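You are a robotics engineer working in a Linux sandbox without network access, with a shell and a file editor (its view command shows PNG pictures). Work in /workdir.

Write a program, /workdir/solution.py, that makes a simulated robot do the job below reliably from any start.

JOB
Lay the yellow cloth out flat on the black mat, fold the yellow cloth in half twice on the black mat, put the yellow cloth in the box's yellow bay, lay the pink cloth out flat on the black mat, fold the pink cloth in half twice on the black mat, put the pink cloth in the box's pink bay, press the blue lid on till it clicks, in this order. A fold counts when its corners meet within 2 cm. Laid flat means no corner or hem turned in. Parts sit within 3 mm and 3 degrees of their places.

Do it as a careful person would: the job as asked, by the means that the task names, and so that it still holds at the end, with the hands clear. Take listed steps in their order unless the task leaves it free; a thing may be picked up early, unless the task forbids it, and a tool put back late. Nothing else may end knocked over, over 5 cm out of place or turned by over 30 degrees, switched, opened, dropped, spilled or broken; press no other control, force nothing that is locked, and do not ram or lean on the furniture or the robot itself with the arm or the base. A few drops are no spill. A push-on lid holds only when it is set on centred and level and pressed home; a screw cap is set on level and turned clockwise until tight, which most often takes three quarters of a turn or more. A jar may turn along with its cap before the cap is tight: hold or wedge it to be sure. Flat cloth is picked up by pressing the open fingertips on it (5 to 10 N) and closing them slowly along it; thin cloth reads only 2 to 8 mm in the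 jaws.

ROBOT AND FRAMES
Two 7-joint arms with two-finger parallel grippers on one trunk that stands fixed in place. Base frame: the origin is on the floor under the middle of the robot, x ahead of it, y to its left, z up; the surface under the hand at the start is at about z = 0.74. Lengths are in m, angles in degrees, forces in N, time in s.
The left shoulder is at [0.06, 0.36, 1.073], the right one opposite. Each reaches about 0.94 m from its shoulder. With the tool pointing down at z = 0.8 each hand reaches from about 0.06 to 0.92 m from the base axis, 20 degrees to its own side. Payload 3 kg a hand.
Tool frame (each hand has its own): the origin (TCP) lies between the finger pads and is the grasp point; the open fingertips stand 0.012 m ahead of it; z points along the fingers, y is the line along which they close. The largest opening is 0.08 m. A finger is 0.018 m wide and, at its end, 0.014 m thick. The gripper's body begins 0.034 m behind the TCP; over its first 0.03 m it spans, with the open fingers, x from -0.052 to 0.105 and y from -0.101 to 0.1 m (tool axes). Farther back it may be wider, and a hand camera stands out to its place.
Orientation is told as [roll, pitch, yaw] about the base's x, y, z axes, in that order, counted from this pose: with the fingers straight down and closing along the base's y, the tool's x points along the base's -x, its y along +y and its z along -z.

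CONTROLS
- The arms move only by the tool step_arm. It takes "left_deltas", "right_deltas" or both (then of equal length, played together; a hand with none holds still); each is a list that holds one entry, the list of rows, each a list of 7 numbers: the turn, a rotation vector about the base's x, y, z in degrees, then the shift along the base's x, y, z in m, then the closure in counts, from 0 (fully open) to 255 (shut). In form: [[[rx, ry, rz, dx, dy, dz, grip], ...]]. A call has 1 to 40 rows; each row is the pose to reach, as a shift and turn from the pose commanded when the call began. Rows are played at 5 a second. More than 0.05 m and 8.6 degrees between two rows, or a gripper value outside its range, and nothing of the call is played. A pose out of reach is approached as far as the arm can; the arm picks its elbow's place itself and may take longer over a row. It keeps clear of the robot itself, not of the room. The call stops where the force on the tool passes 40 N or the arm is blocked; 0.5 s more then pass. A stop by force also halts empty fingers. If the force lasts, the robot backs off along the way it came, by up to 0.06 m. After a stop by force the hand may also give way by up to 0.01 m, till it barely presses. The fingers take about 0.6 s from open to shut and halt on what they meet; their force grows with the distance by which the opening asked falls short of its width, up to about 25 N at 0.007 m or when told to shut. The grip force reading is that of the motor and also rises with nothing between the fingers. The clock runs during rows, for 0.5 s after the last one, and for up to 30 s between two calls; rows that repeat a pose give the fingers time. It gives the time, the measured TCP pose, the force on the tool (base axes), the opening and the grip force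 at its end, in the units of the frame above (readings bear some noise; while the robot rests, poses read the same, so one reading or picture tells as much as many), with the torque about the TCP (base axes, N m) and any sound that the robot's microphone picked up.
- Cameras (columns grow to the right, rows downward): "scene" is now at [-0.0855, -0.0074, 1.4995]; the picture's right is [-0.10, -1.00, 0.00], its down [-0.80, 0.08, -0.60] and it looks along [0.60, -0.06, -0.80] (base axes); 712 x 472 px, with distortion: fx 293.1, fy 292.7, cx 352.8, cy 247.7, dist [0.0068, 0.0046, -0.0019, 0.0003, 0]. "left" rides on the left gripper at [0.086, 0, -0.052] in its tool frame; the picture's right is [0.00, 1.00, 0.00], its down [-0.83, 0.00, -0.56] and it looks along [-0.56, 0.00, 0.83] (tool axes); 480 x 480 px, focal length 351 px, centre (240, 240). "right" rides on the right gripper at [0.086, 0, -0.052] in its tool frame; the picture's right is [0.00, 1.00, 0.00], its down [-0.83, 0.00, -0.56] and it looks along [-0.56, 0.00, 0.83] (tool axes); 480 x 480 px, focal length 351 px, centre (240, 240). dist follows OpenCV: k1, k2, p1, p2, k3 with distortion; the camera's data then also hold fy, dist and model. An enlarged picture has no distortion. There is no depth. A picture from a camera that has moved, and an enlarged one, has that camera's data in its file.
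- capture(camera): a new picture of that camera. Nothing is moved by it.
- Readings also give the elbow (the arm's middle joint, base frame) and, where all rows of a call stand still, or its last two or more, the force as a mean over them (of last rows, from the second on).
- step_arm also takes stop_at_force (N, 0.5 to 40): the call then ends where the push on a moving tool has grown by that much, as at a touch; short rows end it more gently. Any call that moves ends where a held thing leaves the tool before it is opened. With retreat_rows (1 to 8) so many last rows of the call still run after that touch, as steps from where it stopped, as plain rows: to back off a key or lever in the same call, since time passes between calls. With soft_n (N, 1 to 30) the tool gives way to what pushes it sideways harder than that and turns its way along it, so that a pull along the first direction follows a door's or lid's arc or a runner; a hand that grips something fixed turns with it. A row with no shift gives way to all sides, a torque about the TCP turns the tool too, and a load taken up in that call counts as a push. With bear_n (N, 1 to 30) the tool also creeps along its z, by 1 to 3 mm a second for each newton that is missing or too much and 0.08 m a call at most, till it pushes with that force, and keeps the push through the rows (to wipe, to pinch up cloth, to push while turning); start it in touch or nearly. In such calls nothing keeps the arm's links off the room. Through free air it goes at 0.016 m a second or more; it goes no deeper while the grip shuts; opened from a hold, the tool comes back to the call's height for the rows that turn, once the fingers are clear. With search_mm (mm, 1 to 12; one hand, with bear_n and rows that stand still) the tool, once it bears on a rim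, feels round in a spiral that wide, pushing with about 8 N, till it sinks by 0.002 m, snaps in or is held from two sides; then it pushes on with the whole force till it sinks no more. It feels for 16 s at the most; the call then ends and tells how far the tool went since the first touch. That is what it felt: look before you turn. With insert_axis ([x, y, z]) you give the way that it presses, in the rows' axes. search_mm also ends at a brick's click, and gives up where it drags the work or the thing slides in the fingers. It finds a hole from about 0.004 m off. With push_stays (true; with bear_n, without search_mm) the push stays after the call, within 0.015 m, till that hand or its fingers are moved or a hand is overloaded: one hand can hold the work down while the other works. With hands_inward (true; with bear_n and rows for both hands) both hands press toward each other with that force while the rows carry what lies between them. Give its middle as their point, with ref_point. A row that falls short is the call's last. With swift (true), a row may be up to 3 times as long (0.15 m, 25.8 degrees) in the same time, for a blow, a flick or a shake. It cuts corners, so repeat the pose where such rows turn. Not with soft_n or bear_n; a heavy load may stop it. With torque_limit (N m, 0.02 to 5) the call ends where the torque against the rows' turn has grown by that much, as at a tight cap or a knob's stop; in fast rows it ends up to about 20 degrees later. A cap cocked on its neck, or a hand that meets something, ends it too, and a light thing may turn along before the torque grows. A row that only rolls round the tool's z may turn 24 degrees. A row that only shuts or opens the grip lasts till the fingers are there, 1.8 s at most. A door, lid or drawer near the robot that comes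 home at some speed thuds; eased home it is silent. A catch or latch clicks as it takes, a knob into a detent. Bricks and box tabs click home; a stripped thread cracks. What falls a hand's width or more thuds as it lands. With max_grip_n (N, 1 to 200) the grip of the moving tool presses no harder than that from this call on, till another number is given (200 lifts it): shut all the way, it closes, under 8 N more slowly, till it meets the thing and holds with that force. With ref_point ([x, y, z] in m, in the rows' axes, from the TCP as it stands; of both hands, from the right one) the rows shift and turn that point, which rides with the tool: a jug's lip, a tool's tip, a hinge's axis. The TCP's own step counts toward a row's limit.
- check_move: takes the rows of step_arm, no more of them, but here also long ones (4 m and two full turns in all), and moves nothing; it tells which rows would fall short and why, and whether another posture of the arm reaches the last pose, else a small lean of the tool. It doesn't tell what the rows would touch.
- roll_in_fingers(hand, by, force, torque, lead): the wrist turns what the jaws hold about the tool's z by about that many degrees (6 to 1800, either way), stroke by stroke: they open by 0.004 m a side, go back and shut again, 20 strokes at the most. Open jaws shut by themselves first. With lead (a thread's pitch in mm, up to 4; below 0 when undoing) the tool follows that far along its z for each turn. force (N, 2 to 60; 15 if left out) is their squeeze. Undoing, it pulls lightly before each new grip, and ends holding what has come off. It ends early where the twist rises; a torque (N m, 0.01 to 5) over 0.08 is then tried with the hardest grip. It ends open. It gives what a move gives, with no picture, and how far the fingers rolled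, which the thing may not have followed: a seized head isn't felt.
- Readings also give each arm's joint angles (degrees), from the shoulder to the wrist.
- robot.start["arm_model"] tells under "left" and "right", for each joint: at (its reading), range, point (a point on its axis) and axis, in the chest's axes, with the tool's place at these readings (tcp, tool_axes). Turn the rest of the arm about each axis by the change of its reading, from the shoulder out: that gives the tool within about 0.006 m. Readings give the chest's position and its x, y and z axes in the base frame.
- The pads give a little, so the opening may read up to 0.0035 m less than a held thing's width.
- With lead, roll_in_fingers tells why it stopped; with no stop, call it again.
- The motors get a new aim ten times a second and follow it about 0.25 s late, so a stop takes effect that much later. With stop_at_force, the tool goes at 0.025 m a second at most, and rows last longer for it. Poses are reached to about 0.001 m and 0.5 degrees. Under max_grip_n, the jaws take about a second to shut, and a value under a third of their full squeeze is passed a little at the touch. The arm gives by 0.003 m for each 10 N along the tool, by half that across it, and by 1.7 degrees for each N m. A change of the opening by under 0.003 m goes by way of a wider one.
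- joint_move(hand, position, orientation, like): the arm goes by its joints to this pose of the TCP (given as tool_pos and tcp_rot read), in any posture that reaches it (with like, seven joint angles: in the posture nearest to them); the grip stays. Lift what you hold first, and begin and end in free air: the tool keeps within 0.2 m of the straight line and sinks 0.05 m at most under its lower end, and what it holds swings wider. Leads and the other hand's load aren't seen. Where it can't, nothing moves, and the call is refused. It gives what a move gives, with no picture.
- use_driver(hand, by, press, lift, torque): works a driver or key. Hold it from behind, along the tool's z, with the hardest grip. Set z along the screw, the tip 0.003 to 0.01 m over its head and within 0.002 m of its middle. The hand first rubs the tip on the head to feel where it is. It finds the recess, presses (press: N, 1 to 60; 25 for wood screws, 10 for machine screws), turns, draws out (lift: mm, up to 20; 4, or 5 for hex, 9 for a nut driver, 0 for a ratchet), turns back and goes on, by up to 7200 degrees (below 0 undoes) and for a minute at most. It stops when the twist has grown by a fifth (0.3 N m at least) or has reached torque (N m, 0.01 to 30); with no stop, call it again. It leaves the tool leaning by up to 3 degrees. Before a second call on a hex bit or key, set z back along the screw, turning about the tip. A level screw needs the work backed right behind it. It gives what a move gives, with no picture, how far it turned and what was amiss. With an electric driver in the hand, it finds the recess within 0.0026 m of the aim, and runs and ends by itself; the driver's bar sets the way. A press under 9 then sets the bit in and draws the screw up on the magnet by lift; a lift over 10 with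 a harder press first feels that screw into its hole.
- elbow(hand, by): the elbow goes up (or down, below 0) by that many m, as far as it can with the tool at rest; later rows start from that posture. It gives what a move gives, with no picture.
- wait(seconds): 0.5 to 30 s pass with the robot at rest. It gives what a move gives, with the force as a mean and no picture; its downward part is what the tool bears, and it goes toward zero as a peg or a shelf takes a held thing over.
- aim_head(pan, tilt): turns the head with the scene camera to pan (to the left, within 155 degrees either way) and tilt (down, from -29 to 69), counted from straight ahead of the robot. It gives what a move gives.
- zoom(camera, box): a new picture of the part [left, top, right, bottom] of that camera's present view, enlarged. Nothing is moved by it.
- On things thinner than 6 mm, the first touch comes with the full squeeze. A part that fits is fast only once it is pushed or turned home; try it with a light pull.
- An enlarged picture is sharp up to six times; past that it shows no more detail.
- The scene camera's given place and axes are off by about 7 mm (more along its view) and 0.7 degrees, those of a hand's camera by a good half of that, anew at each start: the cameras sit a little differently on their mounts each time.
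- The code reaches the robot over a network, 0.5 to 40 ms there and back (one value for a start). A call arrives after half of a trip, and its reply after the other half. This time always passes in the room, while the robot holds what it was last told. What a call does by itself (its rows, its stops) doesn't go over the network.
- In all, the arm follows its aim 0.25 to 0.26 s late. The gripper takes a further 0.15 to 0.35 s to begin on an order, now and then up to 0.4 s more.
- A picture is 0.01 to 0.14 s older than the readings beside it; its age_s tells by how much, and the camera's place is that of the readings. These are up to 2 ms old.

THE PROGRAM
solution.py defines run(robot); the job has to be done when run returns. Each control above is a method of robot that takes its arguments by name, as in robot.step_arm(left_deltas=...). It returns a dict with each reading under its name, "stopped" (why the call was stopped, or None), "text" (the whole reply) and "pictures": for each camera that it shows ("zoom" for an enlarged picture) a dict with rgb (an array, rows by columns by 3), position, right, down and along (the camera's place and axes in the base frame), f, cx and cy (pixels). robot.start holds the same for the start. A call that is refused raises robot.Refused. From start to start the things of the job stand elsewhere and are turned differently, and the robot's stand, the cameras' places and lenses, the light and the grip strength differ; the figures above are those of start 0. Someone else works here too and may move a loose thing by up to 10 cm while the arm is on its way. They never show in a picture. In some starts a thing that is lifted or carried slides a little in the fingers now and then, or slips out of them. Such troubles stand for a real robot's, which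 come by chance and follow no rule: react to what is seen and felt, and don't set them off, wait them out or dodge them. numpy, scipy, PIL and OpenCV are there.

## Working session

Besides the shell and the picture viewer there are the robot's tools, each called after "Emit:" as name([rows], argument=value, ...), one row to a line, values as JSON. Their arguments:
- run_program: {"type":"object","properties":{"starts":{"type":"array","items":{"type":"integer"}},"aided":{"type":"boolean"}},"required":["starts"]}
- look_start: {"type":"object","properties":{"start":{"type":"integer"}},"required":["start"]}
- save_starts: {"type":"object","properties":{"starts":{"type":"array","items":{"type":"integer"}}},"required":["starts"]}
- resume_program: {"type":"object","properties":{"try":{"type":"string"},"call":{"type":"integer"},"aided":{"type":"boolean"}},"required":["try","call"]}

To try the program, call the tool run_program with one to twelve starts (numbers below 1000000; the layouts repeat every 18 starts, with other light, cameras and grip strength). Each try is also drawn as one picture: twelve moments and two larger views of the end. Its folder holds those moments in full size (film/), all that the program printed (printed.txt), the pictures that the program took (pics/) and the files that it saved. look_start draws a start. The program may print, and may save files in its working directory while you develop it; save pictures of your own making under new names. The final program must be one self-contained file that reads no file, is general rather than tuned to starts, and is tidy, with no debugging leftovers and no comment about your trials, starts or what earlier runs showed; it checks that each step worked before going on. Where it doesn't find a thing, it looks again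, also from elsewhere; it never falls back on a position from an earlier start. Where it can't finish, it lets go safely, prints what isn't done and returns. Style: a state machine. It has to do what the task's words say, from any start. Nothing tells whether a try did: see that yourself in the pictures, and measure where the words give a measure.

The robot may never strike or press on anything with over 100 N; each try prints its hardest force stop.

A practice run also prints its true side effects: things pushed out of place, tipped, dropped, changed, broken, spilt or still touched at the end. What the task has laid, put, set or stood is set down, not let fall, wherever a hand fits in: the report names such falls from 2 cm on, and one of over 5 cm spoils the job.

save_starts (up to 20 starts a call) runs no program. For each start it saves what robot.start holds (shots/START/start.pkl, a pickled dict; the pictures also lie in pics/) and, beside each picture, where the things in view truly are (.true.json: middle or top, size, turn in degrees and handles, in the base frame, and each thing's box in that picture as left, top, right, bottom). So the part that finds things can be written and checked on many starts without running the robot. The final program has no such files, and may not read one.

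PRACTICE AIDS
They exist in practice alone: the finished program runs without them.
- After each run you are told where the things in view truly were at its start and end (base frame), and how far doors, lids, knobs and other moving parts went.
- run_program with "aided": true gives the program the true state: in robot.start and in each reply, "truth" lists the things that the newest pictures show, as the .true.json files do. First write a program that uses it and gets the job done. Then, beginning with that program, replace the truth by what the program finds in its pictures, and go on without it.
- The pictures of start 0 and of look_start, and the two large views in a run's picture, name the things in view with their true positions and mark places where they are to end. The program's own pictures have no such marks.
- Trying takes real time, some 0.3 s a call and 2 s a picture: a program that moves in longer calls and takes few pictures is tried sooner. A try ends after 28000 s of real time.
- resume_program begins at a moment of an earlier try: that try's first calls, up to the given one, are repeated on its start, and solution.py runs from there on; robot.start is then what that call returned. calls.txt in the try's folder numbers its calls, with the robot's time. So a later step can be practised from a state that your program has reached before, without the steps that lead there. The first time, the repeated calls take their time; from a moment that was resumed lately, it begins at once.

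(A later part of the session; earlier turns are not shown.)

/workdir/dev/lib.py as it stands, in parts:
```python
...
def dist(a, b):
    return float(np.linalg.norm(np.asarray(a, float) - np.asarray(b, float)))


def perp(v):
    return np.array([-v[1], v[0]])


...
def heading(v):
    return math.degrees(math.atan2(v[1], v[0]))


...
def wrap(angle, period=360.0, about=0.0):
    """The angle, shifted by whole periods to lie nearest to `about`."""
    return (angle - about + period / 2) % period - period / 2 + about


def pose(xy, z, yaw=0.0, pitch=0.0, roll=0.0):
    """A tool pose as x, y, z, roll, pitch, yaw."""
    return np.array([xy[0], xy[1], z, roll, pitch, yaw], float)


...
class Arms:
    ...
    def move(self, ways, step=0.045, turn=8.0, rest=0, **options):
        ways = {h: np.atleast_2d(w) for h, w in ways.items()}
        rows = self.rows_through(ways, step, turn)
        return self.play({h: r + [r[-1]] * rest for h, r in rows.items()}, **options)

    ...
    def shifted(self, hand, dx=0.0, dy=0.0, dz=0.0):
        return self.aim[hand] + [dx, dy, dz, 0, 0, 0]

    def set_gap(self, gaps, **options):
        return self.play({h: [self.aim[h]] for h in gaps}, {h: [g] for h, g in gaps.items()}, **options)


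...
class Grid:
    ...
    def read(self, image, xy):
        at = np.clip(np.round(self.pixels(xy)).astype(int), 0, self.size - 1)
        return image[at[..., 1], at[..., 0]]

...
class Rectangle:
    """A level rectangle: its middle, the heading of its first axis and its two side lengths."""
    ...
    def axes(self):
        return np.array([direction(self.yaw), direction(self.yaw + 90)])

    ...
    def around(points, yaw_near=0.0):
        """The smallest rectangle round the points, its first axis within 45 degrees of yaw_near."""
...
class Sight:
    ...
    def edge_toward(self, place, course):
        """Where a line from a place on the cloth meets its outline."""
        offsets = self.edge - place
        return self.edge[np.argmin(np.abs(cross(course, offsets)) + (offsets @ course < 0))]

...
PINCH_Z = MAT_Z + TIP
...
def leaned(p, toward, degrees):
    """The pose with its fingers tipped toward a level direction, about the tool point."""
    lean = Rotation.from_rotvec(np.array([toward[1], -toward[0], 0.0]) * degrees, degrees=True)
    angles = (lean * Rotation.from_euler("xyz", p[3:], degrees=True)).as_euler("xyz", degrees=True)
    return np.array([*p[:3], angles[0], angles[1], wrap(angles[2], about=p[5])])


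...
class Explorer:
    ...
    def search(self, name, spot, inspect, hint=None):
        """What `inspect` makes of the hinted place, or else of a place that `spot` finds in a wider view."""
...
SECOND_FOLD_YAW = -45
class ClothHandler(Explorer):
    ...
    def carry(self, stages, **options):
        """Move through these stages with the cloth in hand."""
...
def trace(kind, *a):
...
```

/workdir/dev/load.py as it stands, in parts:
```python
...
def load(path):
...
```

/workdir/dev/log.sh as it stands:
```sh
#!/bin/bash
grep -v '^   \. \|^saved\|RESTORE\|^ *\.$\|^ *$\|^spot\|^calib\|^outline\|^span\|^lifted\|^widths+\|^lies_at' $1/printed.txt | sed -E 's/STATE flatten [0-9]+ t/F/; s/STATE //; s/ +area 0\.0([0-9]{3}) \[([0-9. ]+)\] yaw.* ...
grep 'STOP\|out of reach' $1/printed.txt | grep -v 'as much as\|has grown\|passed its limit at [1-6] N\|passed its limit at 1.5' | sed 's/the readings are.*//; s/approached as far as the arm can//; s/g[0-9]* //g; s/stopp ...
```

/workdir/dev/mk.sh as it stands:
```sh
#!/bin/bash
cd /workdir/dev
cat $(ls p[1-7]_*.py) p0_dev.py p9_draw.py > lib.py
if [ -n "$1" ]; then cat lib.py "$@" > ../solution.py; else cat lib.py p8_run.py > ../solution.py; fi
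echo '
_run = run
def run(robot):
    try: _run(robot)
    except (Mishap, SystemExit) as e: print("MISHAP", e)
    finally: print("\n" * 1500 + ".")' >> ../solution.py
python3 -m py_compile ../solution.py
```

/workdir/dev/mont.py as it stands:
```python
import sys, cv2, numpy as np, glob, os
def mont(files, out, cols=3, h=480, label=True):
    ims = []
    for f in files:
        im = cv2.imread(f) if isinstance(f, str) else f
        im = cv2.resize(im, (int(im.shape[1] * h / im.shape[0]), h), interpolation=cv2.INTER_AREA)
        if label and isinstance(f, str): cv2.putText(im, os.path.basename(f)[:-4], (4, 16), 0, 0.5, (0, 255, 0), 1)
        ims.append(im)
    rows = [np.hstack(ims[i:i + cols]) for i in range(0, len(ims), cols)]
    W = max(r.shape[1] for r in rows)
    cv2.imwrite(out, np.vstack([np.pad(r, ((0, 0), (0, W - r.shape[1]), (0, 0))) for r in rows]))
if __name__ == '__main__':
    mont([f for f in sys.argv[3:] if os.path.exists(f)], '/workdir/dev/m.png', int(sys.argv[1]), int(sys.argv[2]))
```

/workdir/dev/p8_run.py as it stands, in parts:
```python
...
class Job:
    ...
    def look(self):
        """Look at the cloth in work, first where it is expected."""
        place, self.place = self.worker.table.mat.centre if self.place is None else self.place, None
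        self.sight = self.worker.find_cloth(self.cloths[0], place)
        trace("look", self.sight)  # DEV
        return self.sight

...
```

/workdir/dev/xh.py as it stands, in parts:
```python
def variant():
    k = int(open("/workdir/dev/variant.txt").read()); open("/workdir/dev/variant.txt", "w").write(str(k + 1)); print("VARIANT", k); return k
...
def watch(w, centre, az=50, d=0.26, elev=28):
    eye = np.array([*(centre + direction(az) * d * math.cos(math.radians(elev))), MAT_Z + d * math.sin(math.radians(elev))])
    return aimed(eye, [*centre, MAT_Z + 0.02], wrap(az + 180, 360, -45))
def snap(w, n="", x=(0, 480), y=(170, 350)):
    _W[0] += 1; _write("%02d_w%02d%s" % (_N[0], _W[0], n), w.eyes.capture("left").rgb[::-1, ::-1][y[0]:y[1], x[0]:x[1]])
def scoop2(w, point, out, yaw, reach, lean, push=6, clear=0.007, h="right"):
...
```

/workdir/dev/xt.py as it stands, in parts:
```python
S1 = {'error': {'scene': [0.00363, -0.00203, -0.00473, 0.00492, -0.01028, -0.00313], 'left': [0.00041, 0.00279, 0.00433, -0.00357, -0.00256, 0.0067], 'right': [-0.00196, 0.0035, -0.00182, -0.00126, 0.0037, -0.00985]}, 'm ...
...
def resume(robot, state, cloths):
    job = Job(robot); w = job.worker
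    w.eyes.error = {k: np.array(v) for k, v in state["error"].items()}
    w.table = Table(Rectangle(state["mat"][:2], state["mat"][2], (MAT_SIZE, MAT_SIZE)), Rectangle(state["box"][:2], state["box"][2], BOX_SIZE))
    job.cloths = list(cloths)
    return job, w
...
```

View /workdir/dev/m.png

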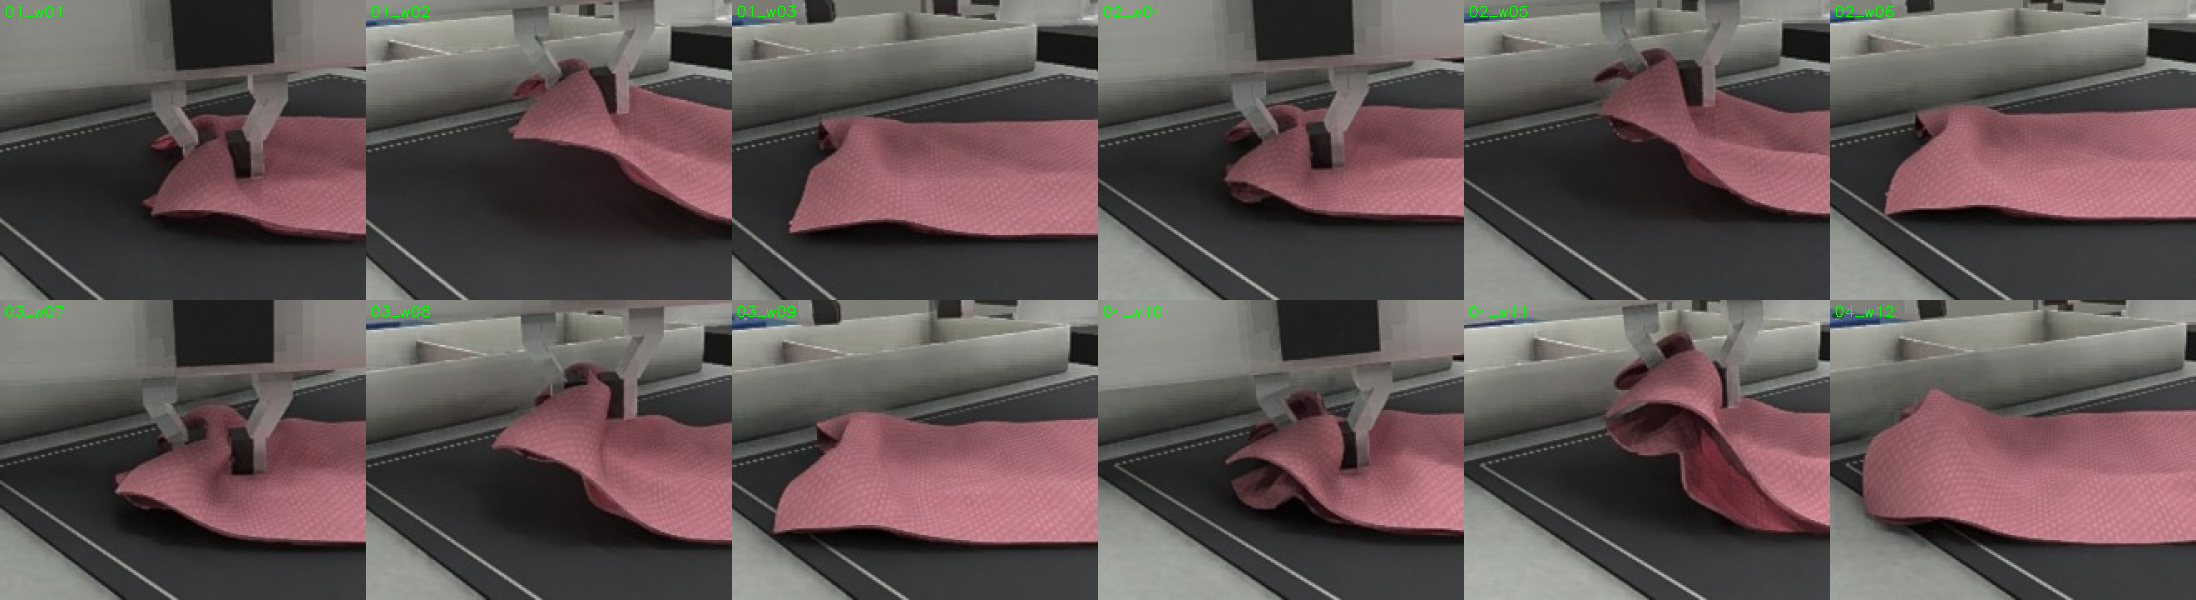

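```bash
cd /workdir/dev; cat > e46.py <<'E'
VAR = [dict(reach=0.033, mode="sweep"), dict(reach=0.029, mode="sweep", side=0.005), dict(reach=0.033, mode="old", side=-0.005), dict(reach=0.026, mode="old")]
def run(robot):
    global parked
    job, w = resume(robot, S1, ["pink"]); k = variant(); arms = w.arms; v = VAR[k]; print(v)
    s = job.look(); reach = v["reach"]
    r = Rectangle.around(s.edge, SECOND_FOLD_YAW); out = r.axes[0]; fw = -out
    c = r.centre + perp(out) * v.get("side", 0.0)
    near, far = s.edge_toward(c, out), s.edge_toward(c, -out); mid = (near + far) / 2
    yaw = wrap(heading(out) + 90, 180)
    old = parked; parked = lambda h: watch(w, mid) if h == "left" else old(h)
    scoop2(w, near, out, yaw, reach, v.get("lean", 3.5)); snap(w, x=(0, 200))
    R = dist(near, far) / 2 - reach
    def at(u, z, lean): return {"right": leaned(pose(mid + fw * u, PINCH_Z + z, yaw), fw, lean)}
    if v["mode"] == "old":
        w.carry([at(-R + 0.012, 0.022, 4), at(-R * 0.4, 0.045, 0), at(0, 0.05, -10), at(R * 0.6, 0.04, -20), at(R - 0.004, 0.02, -20)], step=0.02); snap(w, x=(200, 480))
        arms.set_gap({"right": 0.014}); snap(w, x=(200, 480))
        arms.move({"right": [arms.shifted("right", *(fw * 0.012), 0.008), arms.shifted("right", *(fw * 0.03), 0.03), arms.shifted("right", *(fw * 0.03), 0.08)]}, step=0.015)
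    else:
        w.carry([at(-R + 0.012, 0.022, 4), at(-R * 0.4, 0.045, 4), at(0, 0.05, 4), at(R * 0.6, 0.04, 4), at(R - 0.004, 0.016, 4)], step=0.02); snap(w, x=(200, 480))
        arms.set_gap({"right": 0.045}); snap(w, x=(200, 480))
        arms.move({"right": [at(R + 0.035, 0.018, 8)["right"], at(R + 0.06, 0.022, 8)["right"], at(R + 0.065, 0.08, 8)["right"]]}, step=0.015)
    snap(w, x=(200, 480)); parked = old
    s = job.look(); trace("shape", "packet", s)
E
echo 0 > variant.txt; ./mk.sh p8_run.py xt.py xh.py e46.py; sed -i 's/print("\\n" \* 1500 + ".")/print("\\n" * 2500 + ".")/' mk.sh;  ./mk.sh p8_run.py xt.py xh.py e46.py
cat > last.sh <<'E'
#!/bin/bash
# last.sh n cols h
rm -f m.png; F=""; for d in $(ls -d ../runs/* | tail -$1); do ./log.sh $d; grep '^ *area' $d/printed.txt | tail -1; F="$F $(ls -tr $d/*.jpg)"; done; python3 mont.py $2 $3 $F; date
E
chmod +x last.sh
```

```text
(no output)
```

Emit:
resume_program(try="056_start1", call=254)

```text
start 1: the program ran to its end; ended at 318 s after 31 calls; force stops 0; side effects: none; picture: runs/089_start1/film.png
truly, at the start (base frame, m): yellow cloth middle [0.449, 0.402, 0.761]; black mat top [0.545, 0.07, 0.742], turned -90.0 degrees; box's yellow bay top [0.467, -0.205, 0.744], turned -90.0 degrees; pink cloth middle [0.72, 0.404, 0.755]; box's pink bay top [0.642, -0.205, 0.744], turned -90.0 degrees; blue lid middle [0.555, -0.412, 0.757], turned -93.0 degrees; grey wipe box middle [0.555, -0.205, 0.76], turned -90.0 degrees; folded work t-shirt middle [0.575, 0.728, 0.769], turned -89.0 degrees; folded work t-shirt middle [0.571, 0.718, 0.749], turned -91.0 degrees
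truly, at the end (base frame, m): yellow cloth middle [0.449, 0.402, 0.761]; black mat top [0.545, 0.07, 0.742], turned -90.0 degrees; box's yellow bay top [0.467, -0.205, 0.744], turned -90.0 degrees; pink cloth middle [0.489, 0.118, 0.747]; box's pink bay top [0.642, -0.205, 0.744], turned -90.0 degrees; blue lid middle [0.555, -0.412, 0.757], turned -93.0 degrees; grey wipe box middle [0.555, -0.205, 0.76], turned -90.0 degrees












































































































































































































































































































































































































































































































































































































































































































































































































































































































































































































































































































































































































































































































































































































































































































































































































































































































































































































































































































































































































































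





















































































































































































































































































































































































































































































































































.
```

Emit:
resume_program(try="056_start1", call=254)

```text
start 1: the program ran to its end; ended at 318 s after 31 calls; force stops 0; side effects: none; picture: runs/090_start1/film.png
truly, at the start (base frame, m): yellow cloth middle [0.449, 0.402, 0.761]; black mat top [0.545, 0.07, 0.742], turned -90.0 degrees; box's yellow bay top [0.467, -0.205, 0.744], turned -90.0 degrees; pink cloth middle [0.72, 0.404, 0.755]; box's pink bay top [0.642, -0.205, 0.744], turned -90.0 degrees; blue lid middle [0.555, -0.412, 0.757], turned -93.0 degrees; grey wipe box middle [0.555, -0.205, 0.76], turned -90.0 degrees; folded work t-shirt middle [0.575, 0.728, 0.769], turned -89.0 degrees; folded work t-shirt middle [0.571, 0.718, 0.749], turned -91.0 degrees
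truly, at the end (base frame, m): yellow cloth middle [0.449, 0.402, 0.761]; black mat top [0.545, 0.07, 0.742], turned -90.0 degrees; box's yellow bay top [0.467, -0.205, 0.744], turned -90.0 degrees; pink cloth middle [0.488, 0.117, 0.747]; box's pink bay top [0.642, -0.205, 0.744], turned -90.0 degrees; blue lid middle [0.555, -0.412, 0.757], turned -93.0 degrees; grey wipe box middle [0.555, -0.205, 0.76], turned -90.0 degrees












































































































































































































































































































































































































































































































































































































































































































































































































































































































































































































































































































































































































































































































































































































































































































































































































































































































































































































































































































































































































































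





















































































































































































































































































































































































































































































































































.
```

Emit:
resume_program(try="056_start1", call=254)

```text
start 1: the program ran to its end; ended at 322 s after 32 calls; force stops 0; side effects: none; picture: runs/091_start1/film.png
truly, at the start (base frame, m): yellow cloth middle [0.449, 0.402, 0.761]; black mat top [0.545, 0.07, 0.742], turned -90.0 degrees; box's yellow bay top [0.467, -0.205, 0.744], turned -90.0 degrees; pink cloth middle [0.72, 0.404, 0.755]; box's pink bay top [0.642, -0.205, 0.744], turned -90.0 degrees; blue lid middle [0.555, -0.412, 0.757], turned -93.0 degrees; grey wipe box middle [0.555, -0.205, 0.76], turned -90.0 degrees; folded work t-shirt middle [0.575, 0.728, 0.769], turned -89.0 degrees; folded work t-shirt middle [0.571, 0.718, 0.749], turned -91.0 degrees
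truly, at the end (base frame, m): yellow cloth middle [0.449, 0.402, 0.761]; black mat top [0.545, 0.07, 0.742], turned -90.0 degrees; box's yellow bay top [0.467, -0.205, 0.744], turned -90.0 degrees; pink cloth middle [0.474, 0.13, 0.747]; box's pink bay top [0.642, -0.205, 0.744], turned -90.0 degrees; blue lid middle [0.555, -0.412, 0.757], turned -93.0 degrees; grey wipe box middle [0.555, -0.205, 0.76], turned -90.0 degrees













































































































































































































































































































































































































































































































































































































































































































































































































































































































































































































































































































































































































































































































































































































































































































































































































































































































































































































































































































































































































































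




















































































































































































































































































































































































































































































































































.
```

Emit:
resume_program(try="056_start1", call=254)

```text
start 1: the program ran to its end; ended at 318 s after 31 calls; force stops 0; side effects: none; picture: runs/092_start1/film.png
truly, at the start (base frame, m): yellow cloth middle [0.449, 0.402, 0.761]; black mat top [0.545, 0.07, 0.742], turned -90.0 degrees; box's yellow bay top [0.467, -0.205, 0.744], turned -90.0 degrees; pink cloth middle [0.72, 0.404, 0.755]; box's pink bay top [0.642, -0.205, 0.744], turned -90.0 degrees; blue lid middle [0.555, -0.412, 0.757], turned -93.0 degrees; grey wipe box middle [0.555, -0.205, 0.76], turned -90.0 degrees; folded work t-shirt middle [0.575, 0.728, 0.769], turned -89.0 degrees; folded work t-shirt middle [0.571, 0.718, 0.749], turned -91.0 degrees
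truly, at the end (base frame, m): yellow cloth middle [0.449, 0.402, 0.761]; black mat top [0.545, 0.07, 0.742], turned -90.0 degrees; box's yellow bay top [0.467, -0.205, 0.744], turned -90.0 degrees; pink cloth middle [0.489, 0.117, 0.747]; box's pink bay top [0.642, -0.205, 0.744], turned -90.0 degrees; blue lid middle [0.555, -0.412, 0.757], turned -93.0 degrees; grey wipe box middle [0.555, -0.205, 0.76], turned -90.0 degrees












































































































































































































































































































































































































































































































































































































































































































































































































































































































































































































































































































































































































































































































































































































































































































































































































































































































































































































































































































































































































































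





















































































































































































































































































































































































































































































































































.
```

```bash
cd /workdir/dev; ./last.sh 4 5 260
```

```text
VARIANT 0;{'reach': 33, 'mode': 'sweep'};a319;lever -30 z 0.7561 [-2. -2. 5.] . t=306.1 r19 L [0.62, 0.173, 0.86;scooped 84;a164;

   area 0.0164 [0.1301 0.1283] yaw -38 fill 0.982 at [0.487 0.115]
VARIANT 1;{'reach': 29, 'mode': 'sweep', 'side': 5};a319;lever -27 z 0.7561 [-3. -1. 5.] . t=306.6 r18 L [0.624, 0.177, 0.8;scooped 7;a164;

   area 0.0164 [0.1289 0.1299] yaw -38 fill 0.982 at [0.487 0.116]
VARIANT 2;{'reach': 33, 'mode': 'old', 'side': -5};a319;lever -35 z 0.7560 [-4. -4. 5.] . t=306.4 r21 L [0.617, 0.169, 0.8;scooped 86;a177;

   area 0.0177 [0.1416 0.1291] yaw -38 fill 0.968 at [0.465 0.132]
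VARIANT 3;{'reach': 26, 'mode': 'old'};a319;lever -26 z 0.7560 [-4. -2. 4.] . t=306.3 r22 L [0.62, 0.173, 0.86;scooped 68;a162;

   area 0.0162 [0.1288 0.1285] yaw -39 fill 0.982 at [0.487 0.115]
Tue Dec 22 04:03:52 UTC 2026
```

View /workdir/dev/m.png

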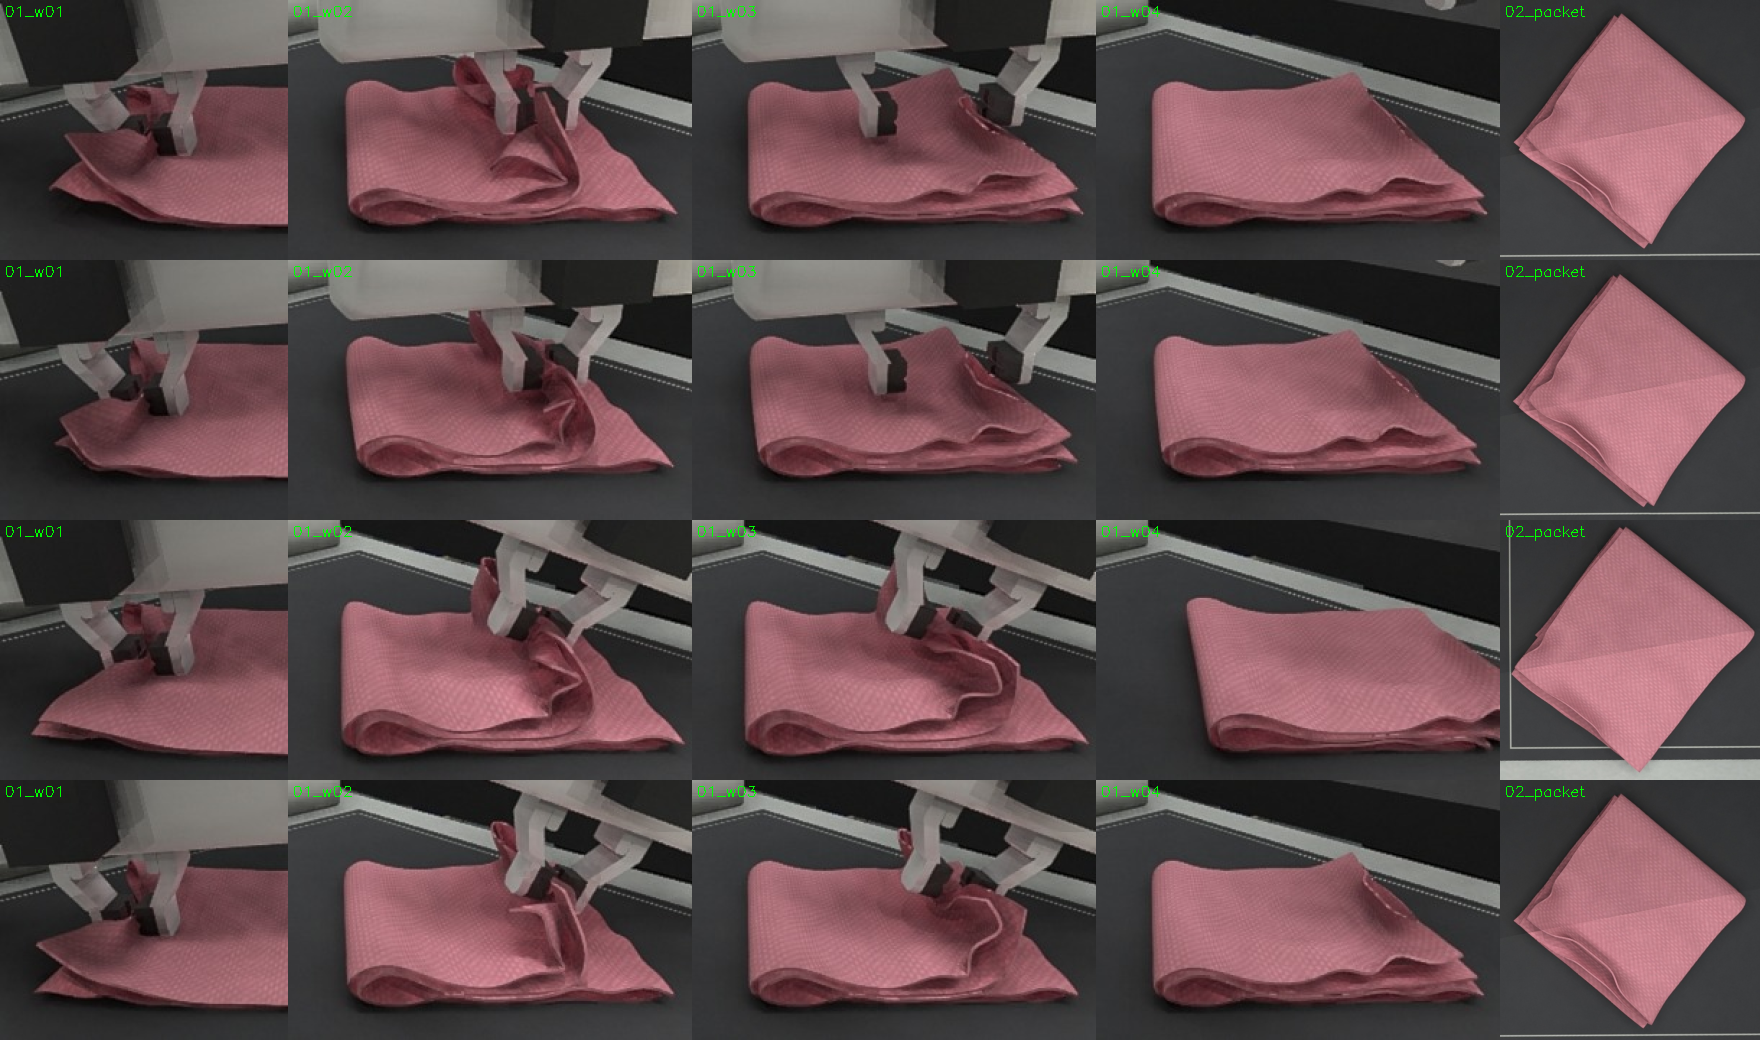

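```bash
cd /workdir/dev; rm -f m.png; python3 mont.py 3 420 ../runs/081_start25/film/0[3-8]*.png ../runs/081_start25/film/1[01]*.png ../runs/081_start19/film/09*.png; python3 - <<'E'
import pickle,glob
s=pickle.load(open(sorted(glob.glob('/workdir/shots/*/start.pkl'))[0],'rb'))
for h in ('left','right'):
    print(h,[ (j['at'],j['range']) for j in s['arm_model'][h]['joints']] if isinstance(s['arm_model'][h],dict) and 'joints' in s['arm_model'][h] else s['arm_model'][h])
print([k for k in s])
E
```

```text
left {'at': [1.6, -8.39, 4.21, 138.58, 0.81, 49.79, 5.23], 'range': [[-164.0, 164.0], [-99.0, 99.0], [-164.0, 164.0], [6.0, 174.0], [-164.0, 164.0], [-33.0, 179.0], [-209.0, 119.0]], 'point': [[0.06, 0.36, 0.0], [0.06, 0.36, 0.0], [0.0139, 0.3613, 0.3126], [0.0951, 0.353, 0.3246], [0.4401, 0.3202, 0.1397], [0.4401, 0.3202, 0.1397], [0.5277, 0.3122, 0.0327]], 'axis': [[0.0, 0.0, -1.0], [0.0278, 0.9996, 0.0], [0.1458, -0.0041, -0.9893], [0.1003, 0.9949, 0.0107], [-0.7604, 0.0697, 0.6457], [0.0913, 0.9958, 0.0], [0.0001, 0.0, 1.0]], 'slides': [False, False, False, False, False, False, False], 'tcp': [0.5277, 0.3122, -0.0673], 'tool_axes': [[-1.0, 0.0002, 0.0001], [0.0002, 1.0, 0.0], [-0.0001, 0.0, -1.0]]}
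right {'at': [16.69, 1.93, 4.7, 126.5, -0.2, 51.58, 21.53], 'range': [[-164.0, 164.0], [-99.0, 99.0], [-164.0, 164.0], [6.0, 174.0], [-164.0, 164.0], [-33.0, 179.0], [-209.0, 119.0]], 'point': [[0.06, -0.36, 0.0], [0.06, -0.36, 0.0], [0.0702, -0.3569, 0.3158], [0.147, -0.3269, 0.3131], [0.4746, -0.198, 0.1391], [0.4746, -0.198, 0.1391], [0.5565, -0.1657, 0.0321]], 'axis': [[0.0, 0.0, 1.0], [-0.2872, 0.9579, 0.0], [0.0322, 0.0097, 0.9994], [-0.3648, 0.9311, 0.0028], [0.7288, 0.2874, -0.6214], [-0.3668, 0.9303, 0.0], [0.0, 0.0, -1.0]], 'slides': [False, False, False, False, False, False, False], 'tcp': [0.5565, -0.1657, -0.0679], 'tool_axes': [[-1.0, 0.0002, 0.0], [0.0002, 1.0, 0.0], [0.0, 0.0, -1.0]]}
['stopped', 'text', 'time_s', 'left_tool_pos', 'left_tcp_rot', 'left_contact_force', 'left_moment', 'left_grip_width', 'left_grip_force', 'left_joint angles', 'left_elbow', 'right_tool_pos', 'right_tcp_rot', 'right_contact_force', 'right_moment', 'right_grip_width', 'right_grip_force', 'right_joint angles', 'right_elbow', 'chest position', 'chest axes', 'head pan, tilt', 'pictures', 'arm_model']
```

View /workdir/dev/m.png

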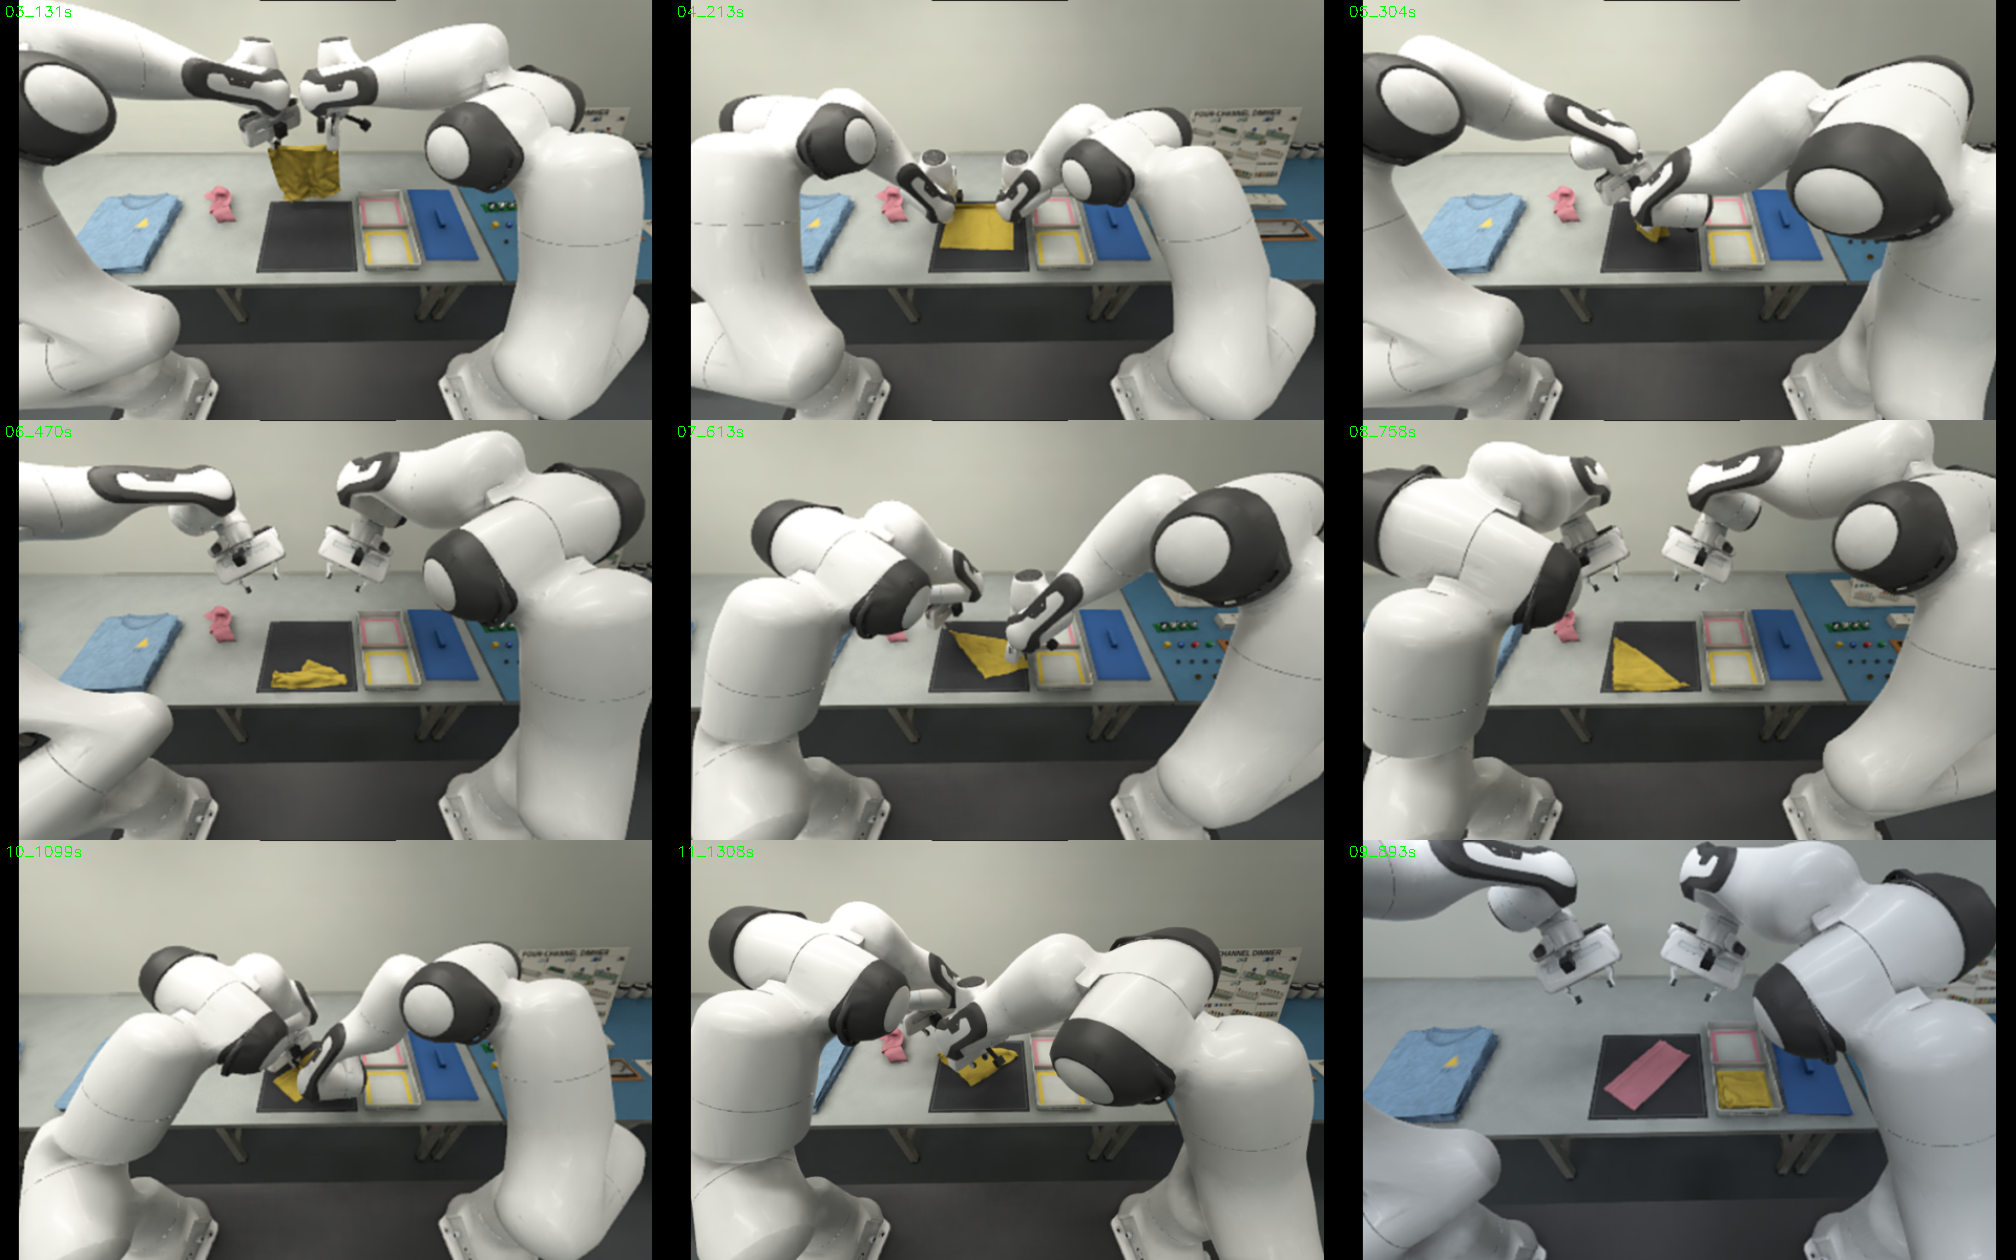

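```bash
cd /workdir/dev; rm -f m.png; d=../runs/081_start25; python3 mont.py 8 300 $(ls $d/*.jpg | grep -E '/(0[2-9]|1[3-9]|2[0-9]|30|4[4-9]|50)_(drag|spread|pluck|slide)'); cat p9_draw.py
```

```text
def draw_sight(sight, marks=(), centre=None, half=0.2, cell=0.0008, edges=(), gap=None):
    grid = Grid(sight.centre if centre is None else centre, half, cell)
    v = sight.views[1]
    im = v.from_above(grid, MAT_Z + 0.005).copy()
    at = lambda t, d=0.0: grid.pixels(v.raised(t.xy + t.out * d, MAT_Z + t.height, MAT_Z + 0.005))
    for i, t in enumerate(sight.tips):
        p, q = at(t), at(t, 0.02)
        col = (0, 255, 0) if t.belief > 0.5 else (0, 200, 255)
        cv2.line(im, tuple((p + (q - p) * 0.15).astype(int)), tuple((p + (q - p) * 0.5).astype(int)), col, 1)
        cv2.putText(im, "%d" % min(99, t.belief * 100), tuple((q + [-9, 5]).astype(int)), 0, 0.5, col, 1, cv2.LINE_AA)
    for k, (val, a, b) in enumerate(sorted(edges, key=lambda e: -e[0])[:2]):
        col = [(0, 0, 255), (255, 255, 255)][k]
        cv2.line(im, tuple(at(a).astype(int)), tuple(at(b).astype(int)), col, 1, cv2.LINE_AA)
        cv2.putText(im, "%d" % (val * 100), tuple(((at(a) + at(b)) / 2).astype(int)), 0, 0.7, col, 2, cv2.LINE_AA)
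    for m in marks:
        for k in (1, -1):
            q = Rectangle(m.xy + k * direction(m.yaw + 90) * ((m.gap if gap is None else gap) / 2 + 0.007), m.yaw, (0.018, 0.014))
            cv2.polylines(im, [grid.pixels(q.corners()).astype(np.int32)], True, (255, 0, 0) if m.pressed else (255, 0, 255), 1, cv2.LINE_AA)
    cv2.putText(im, "%d" % (sight.area * 1e4), (5, grid.size - 8), 0, 0.8, (0, 255, 255), 2, cv2.LINE_AA)
    return im
```

View /workdir/dev/m.png

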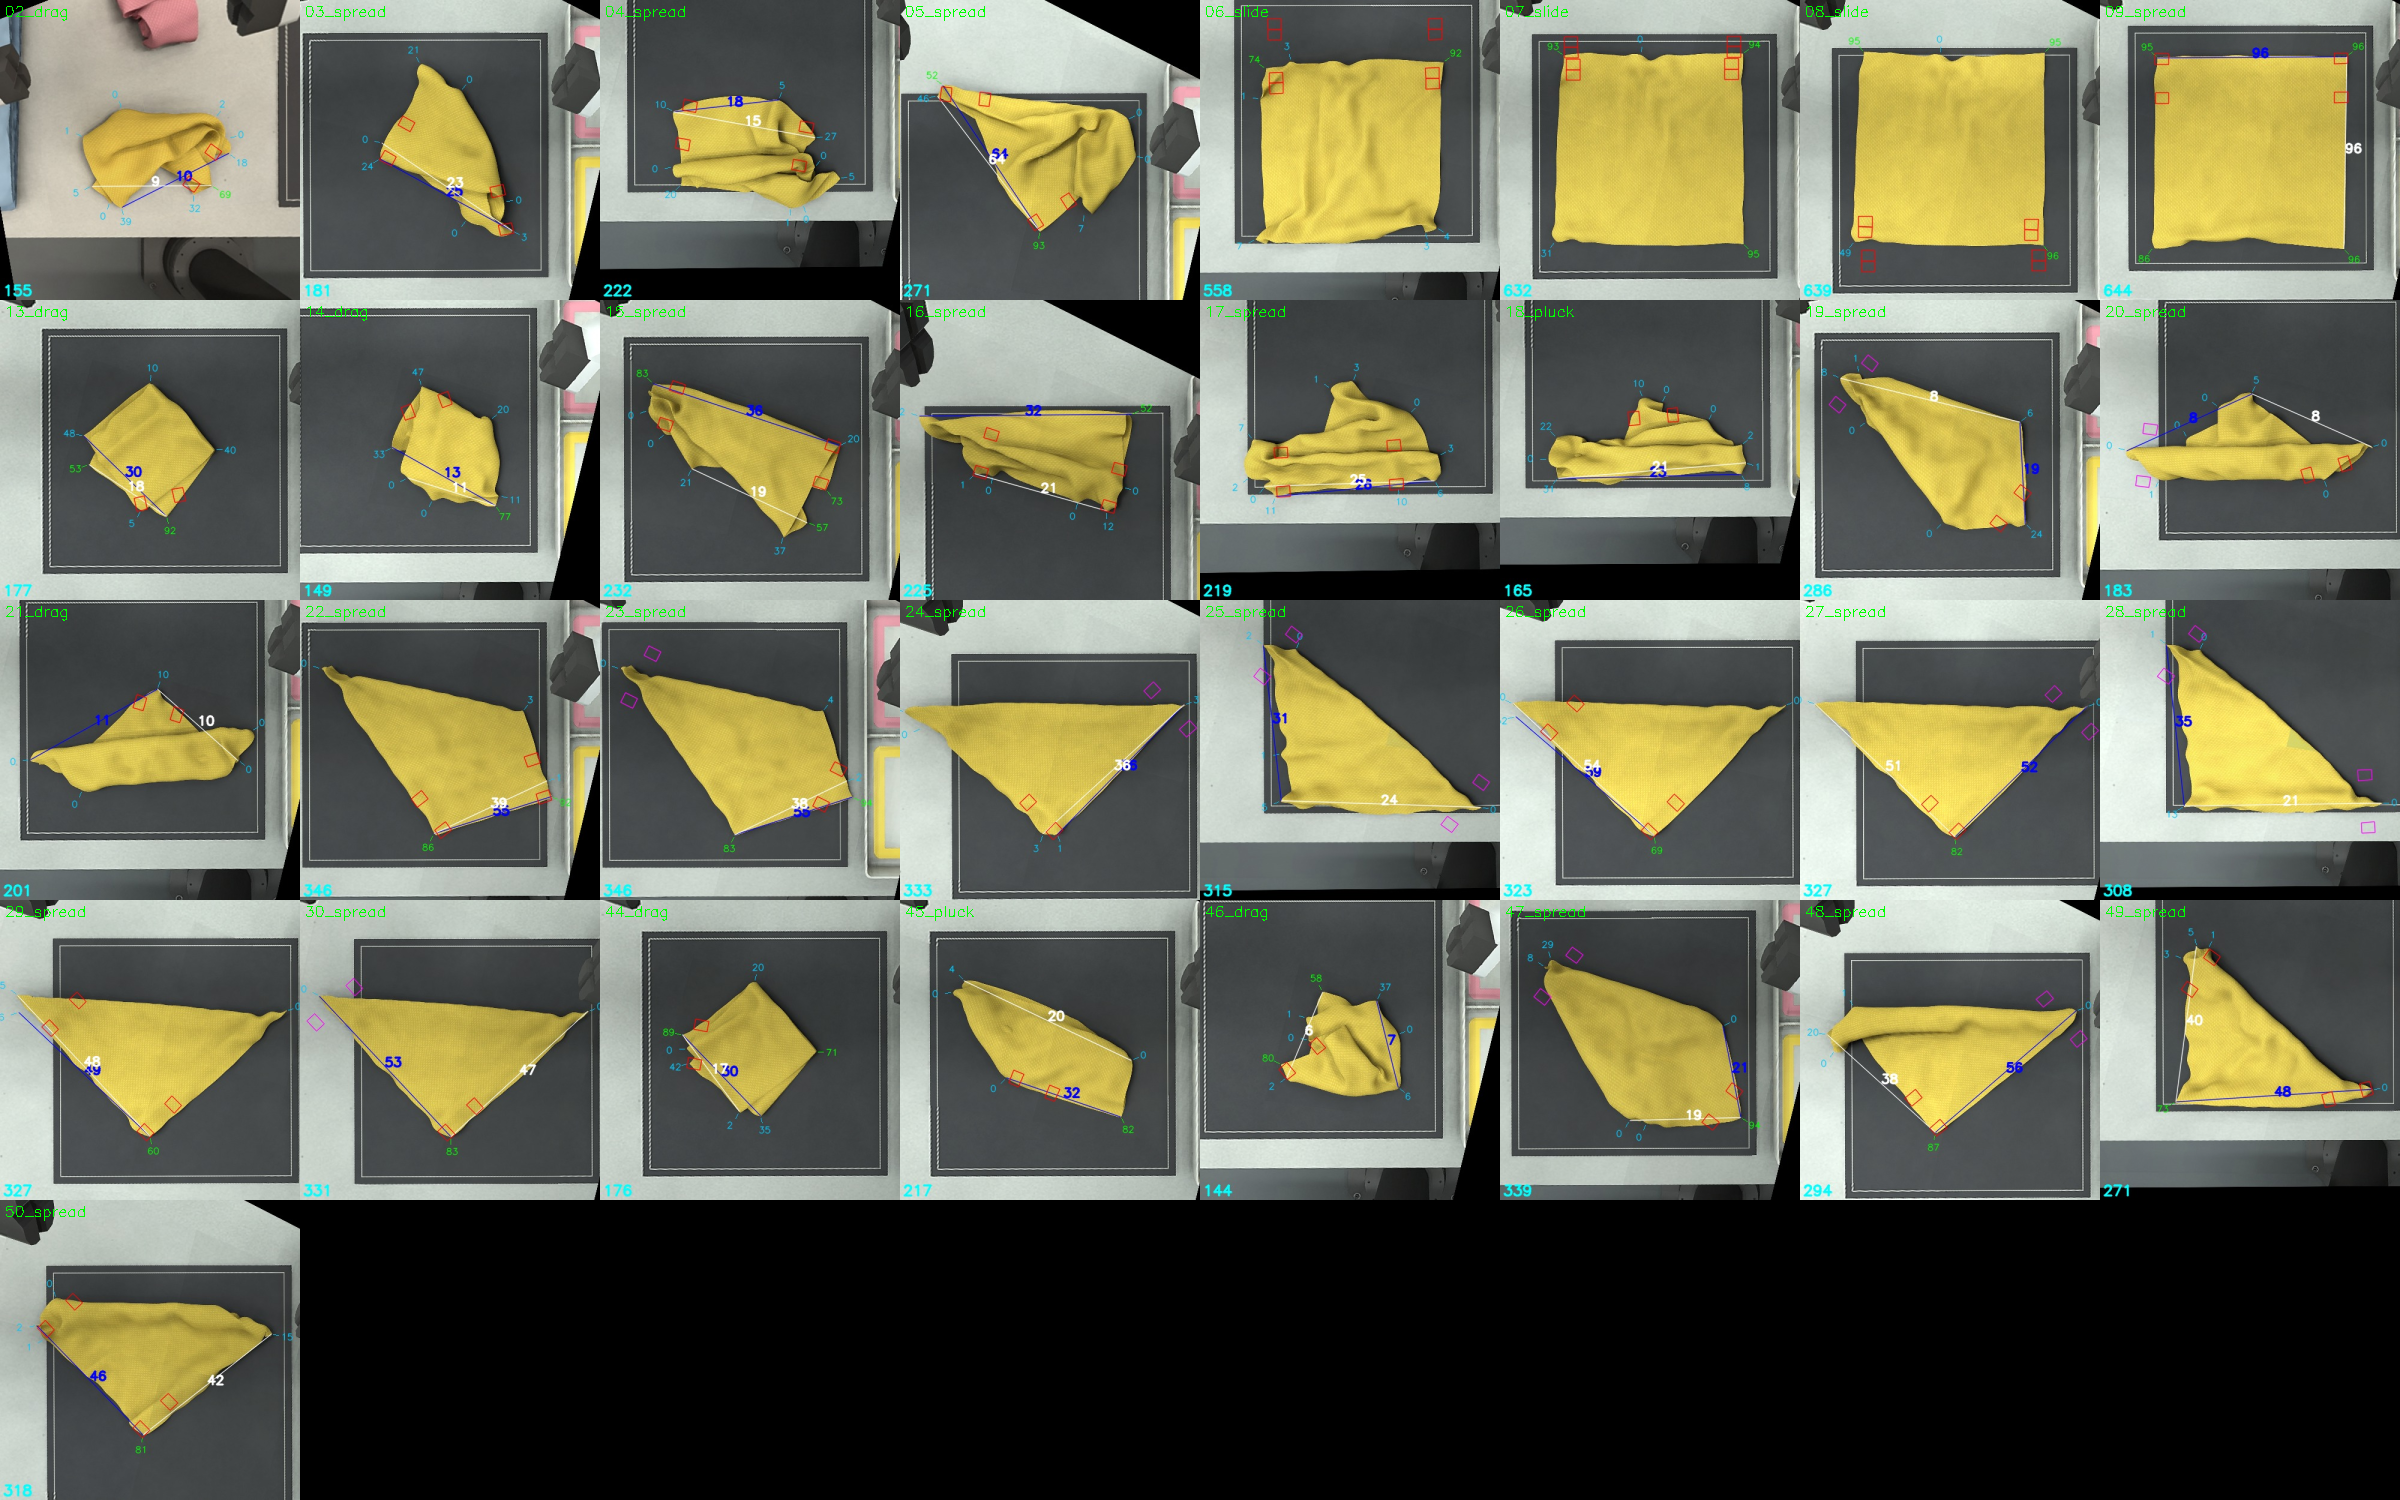

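```bash
cd /workdir/dev; python3 - <<'E'
import re,glob
for d in ['081_start19','081_start25','075_start18','075_start22','042_start0','042_start4']:
    t=open(f'../runs/{d}/printed.txt').read().split('STATE ')
    out=[]
    for a,b in zip(t,t[1:]):
        if re.search(r'^   spread',a,re.M):
            l=re.findall(r'^lifted \[(.*)\]',a,re.M); ar=re.search(r'area ([0-9.]+)',b); a0=re.search(r'area ([0-9.]+)',a); sp=re.search(r'^span ([0-9.]+)',a,re.M)
            if l and ar: out.append("%s>%d(%s s%s)"%(int(float(a0[1])*1e4) if a0 else '', float(ar[1])*1e4, ",".join(str(round(float(x)*1e4)) for x in l[0].split(',')), sp and sp[1][2:4]))
    print(d,' '.join(out))
E
```

```text
081_start19 >128(74,41 s19) 369>535(30,30 s22) 339>402(33,34 s19) 402>579(26,26 s24) >415(25,26 s24) 415>583(28,28 s23) >377(25,29 s24) 377>588(28,28 s24) >293(0,25 sNone) 294>437(26,28 s24) 437>596(26,28 s24) >351(28,26 s24) 351>590(27,31 s24)
081_start25 181>222(72,33 s18) 222>272(29,24 s19) 272>558(27,24 s19) 644>564(26,25 s24) 231>225(44,26 s23) 225>220(47,87 s18) 220>166(53,66 s15) 286>184(38,27 s30) 184>202(32,46 s26) 347>333(30,29 s30) 333>315(33,93 s22) 315>323(23,32 s30) 328>309(29,73 s22) 332>540(26,28 s23) 648>566(26,28 s24) 565>583(29,25 s22) 340>295(108,22 s30) 295>271(34,92 s22) 271>319(33,31 s28)
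075_start18 241>191(50,39 s21) 191>213(64,43 s20) 213>184(65,42 s22) 183>152(72,102 s21) 185>168(75,41 s19) 256>317(47,0 s25) 317>482(34,98 s20) 571>545(26,27 s20) 620>501(29,82 s23) 504>562(27,26 s22) 248>390(24,28 s19) 390>552(32,23 s22) >529(28,26 s23) >361(95,105 s24) 361>302(0,26 s30) 302>382(102,46 s19) 382>469(36,24 s21)
075_start22 291>307(33,0 s28) 307>312(3,27 sNone) 312>273(27,0 s17) 273>296(34,27 s29) 296>540(24,28 s23) 639>538(26,30 s24) 551>485(33,18 s24) 543>486(33,20 s24) 567>566(20,30 s23) 632>545(87,27 s23) 539>550(105,106 s24) 162>243(16,28 s19) 243>463(25,43 s19) 463>508(25,31 s21) 508>459(24,36 s20) 459>574(28,33 s22) 643>540(26,24 s23)
042_start0 181>440(22,26 s24) 440>468(34,88 s23) 468>548(28,22 s23) 219>252(38,50 s16) 252>270(27,71 s28) 270>413(24,40 s22) 413>494(34,28 s22) 632>556(26,28 s24) 185>161(38,52 s18) 233>244(58,92 s21) 244>227(58,25 s25) 227>455(28,32 s20) 455>545(25,28 s22) 238>382(14,27 s18) 382>479(50,26 s20) 600>546(28,26 s24)
042_start4 277>283(34,2 s26) 283>549(26,26 s23) 641>554(24,26 s23) 646>550(25,24 s24) 646>549(26,27 s23) 646>543(29,27 s24) 646>542(25,29 s23) 646>541(30,28 s24) 641>539(26,26 s23) 646>536(24,25 s23) 646>539(26,27 s23) 648>532(30,29 s24) 650>546(28,26 s23) 649>540(25,25 s23) 646>537(25,28 s23) 646>553(26,28 s23)
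```

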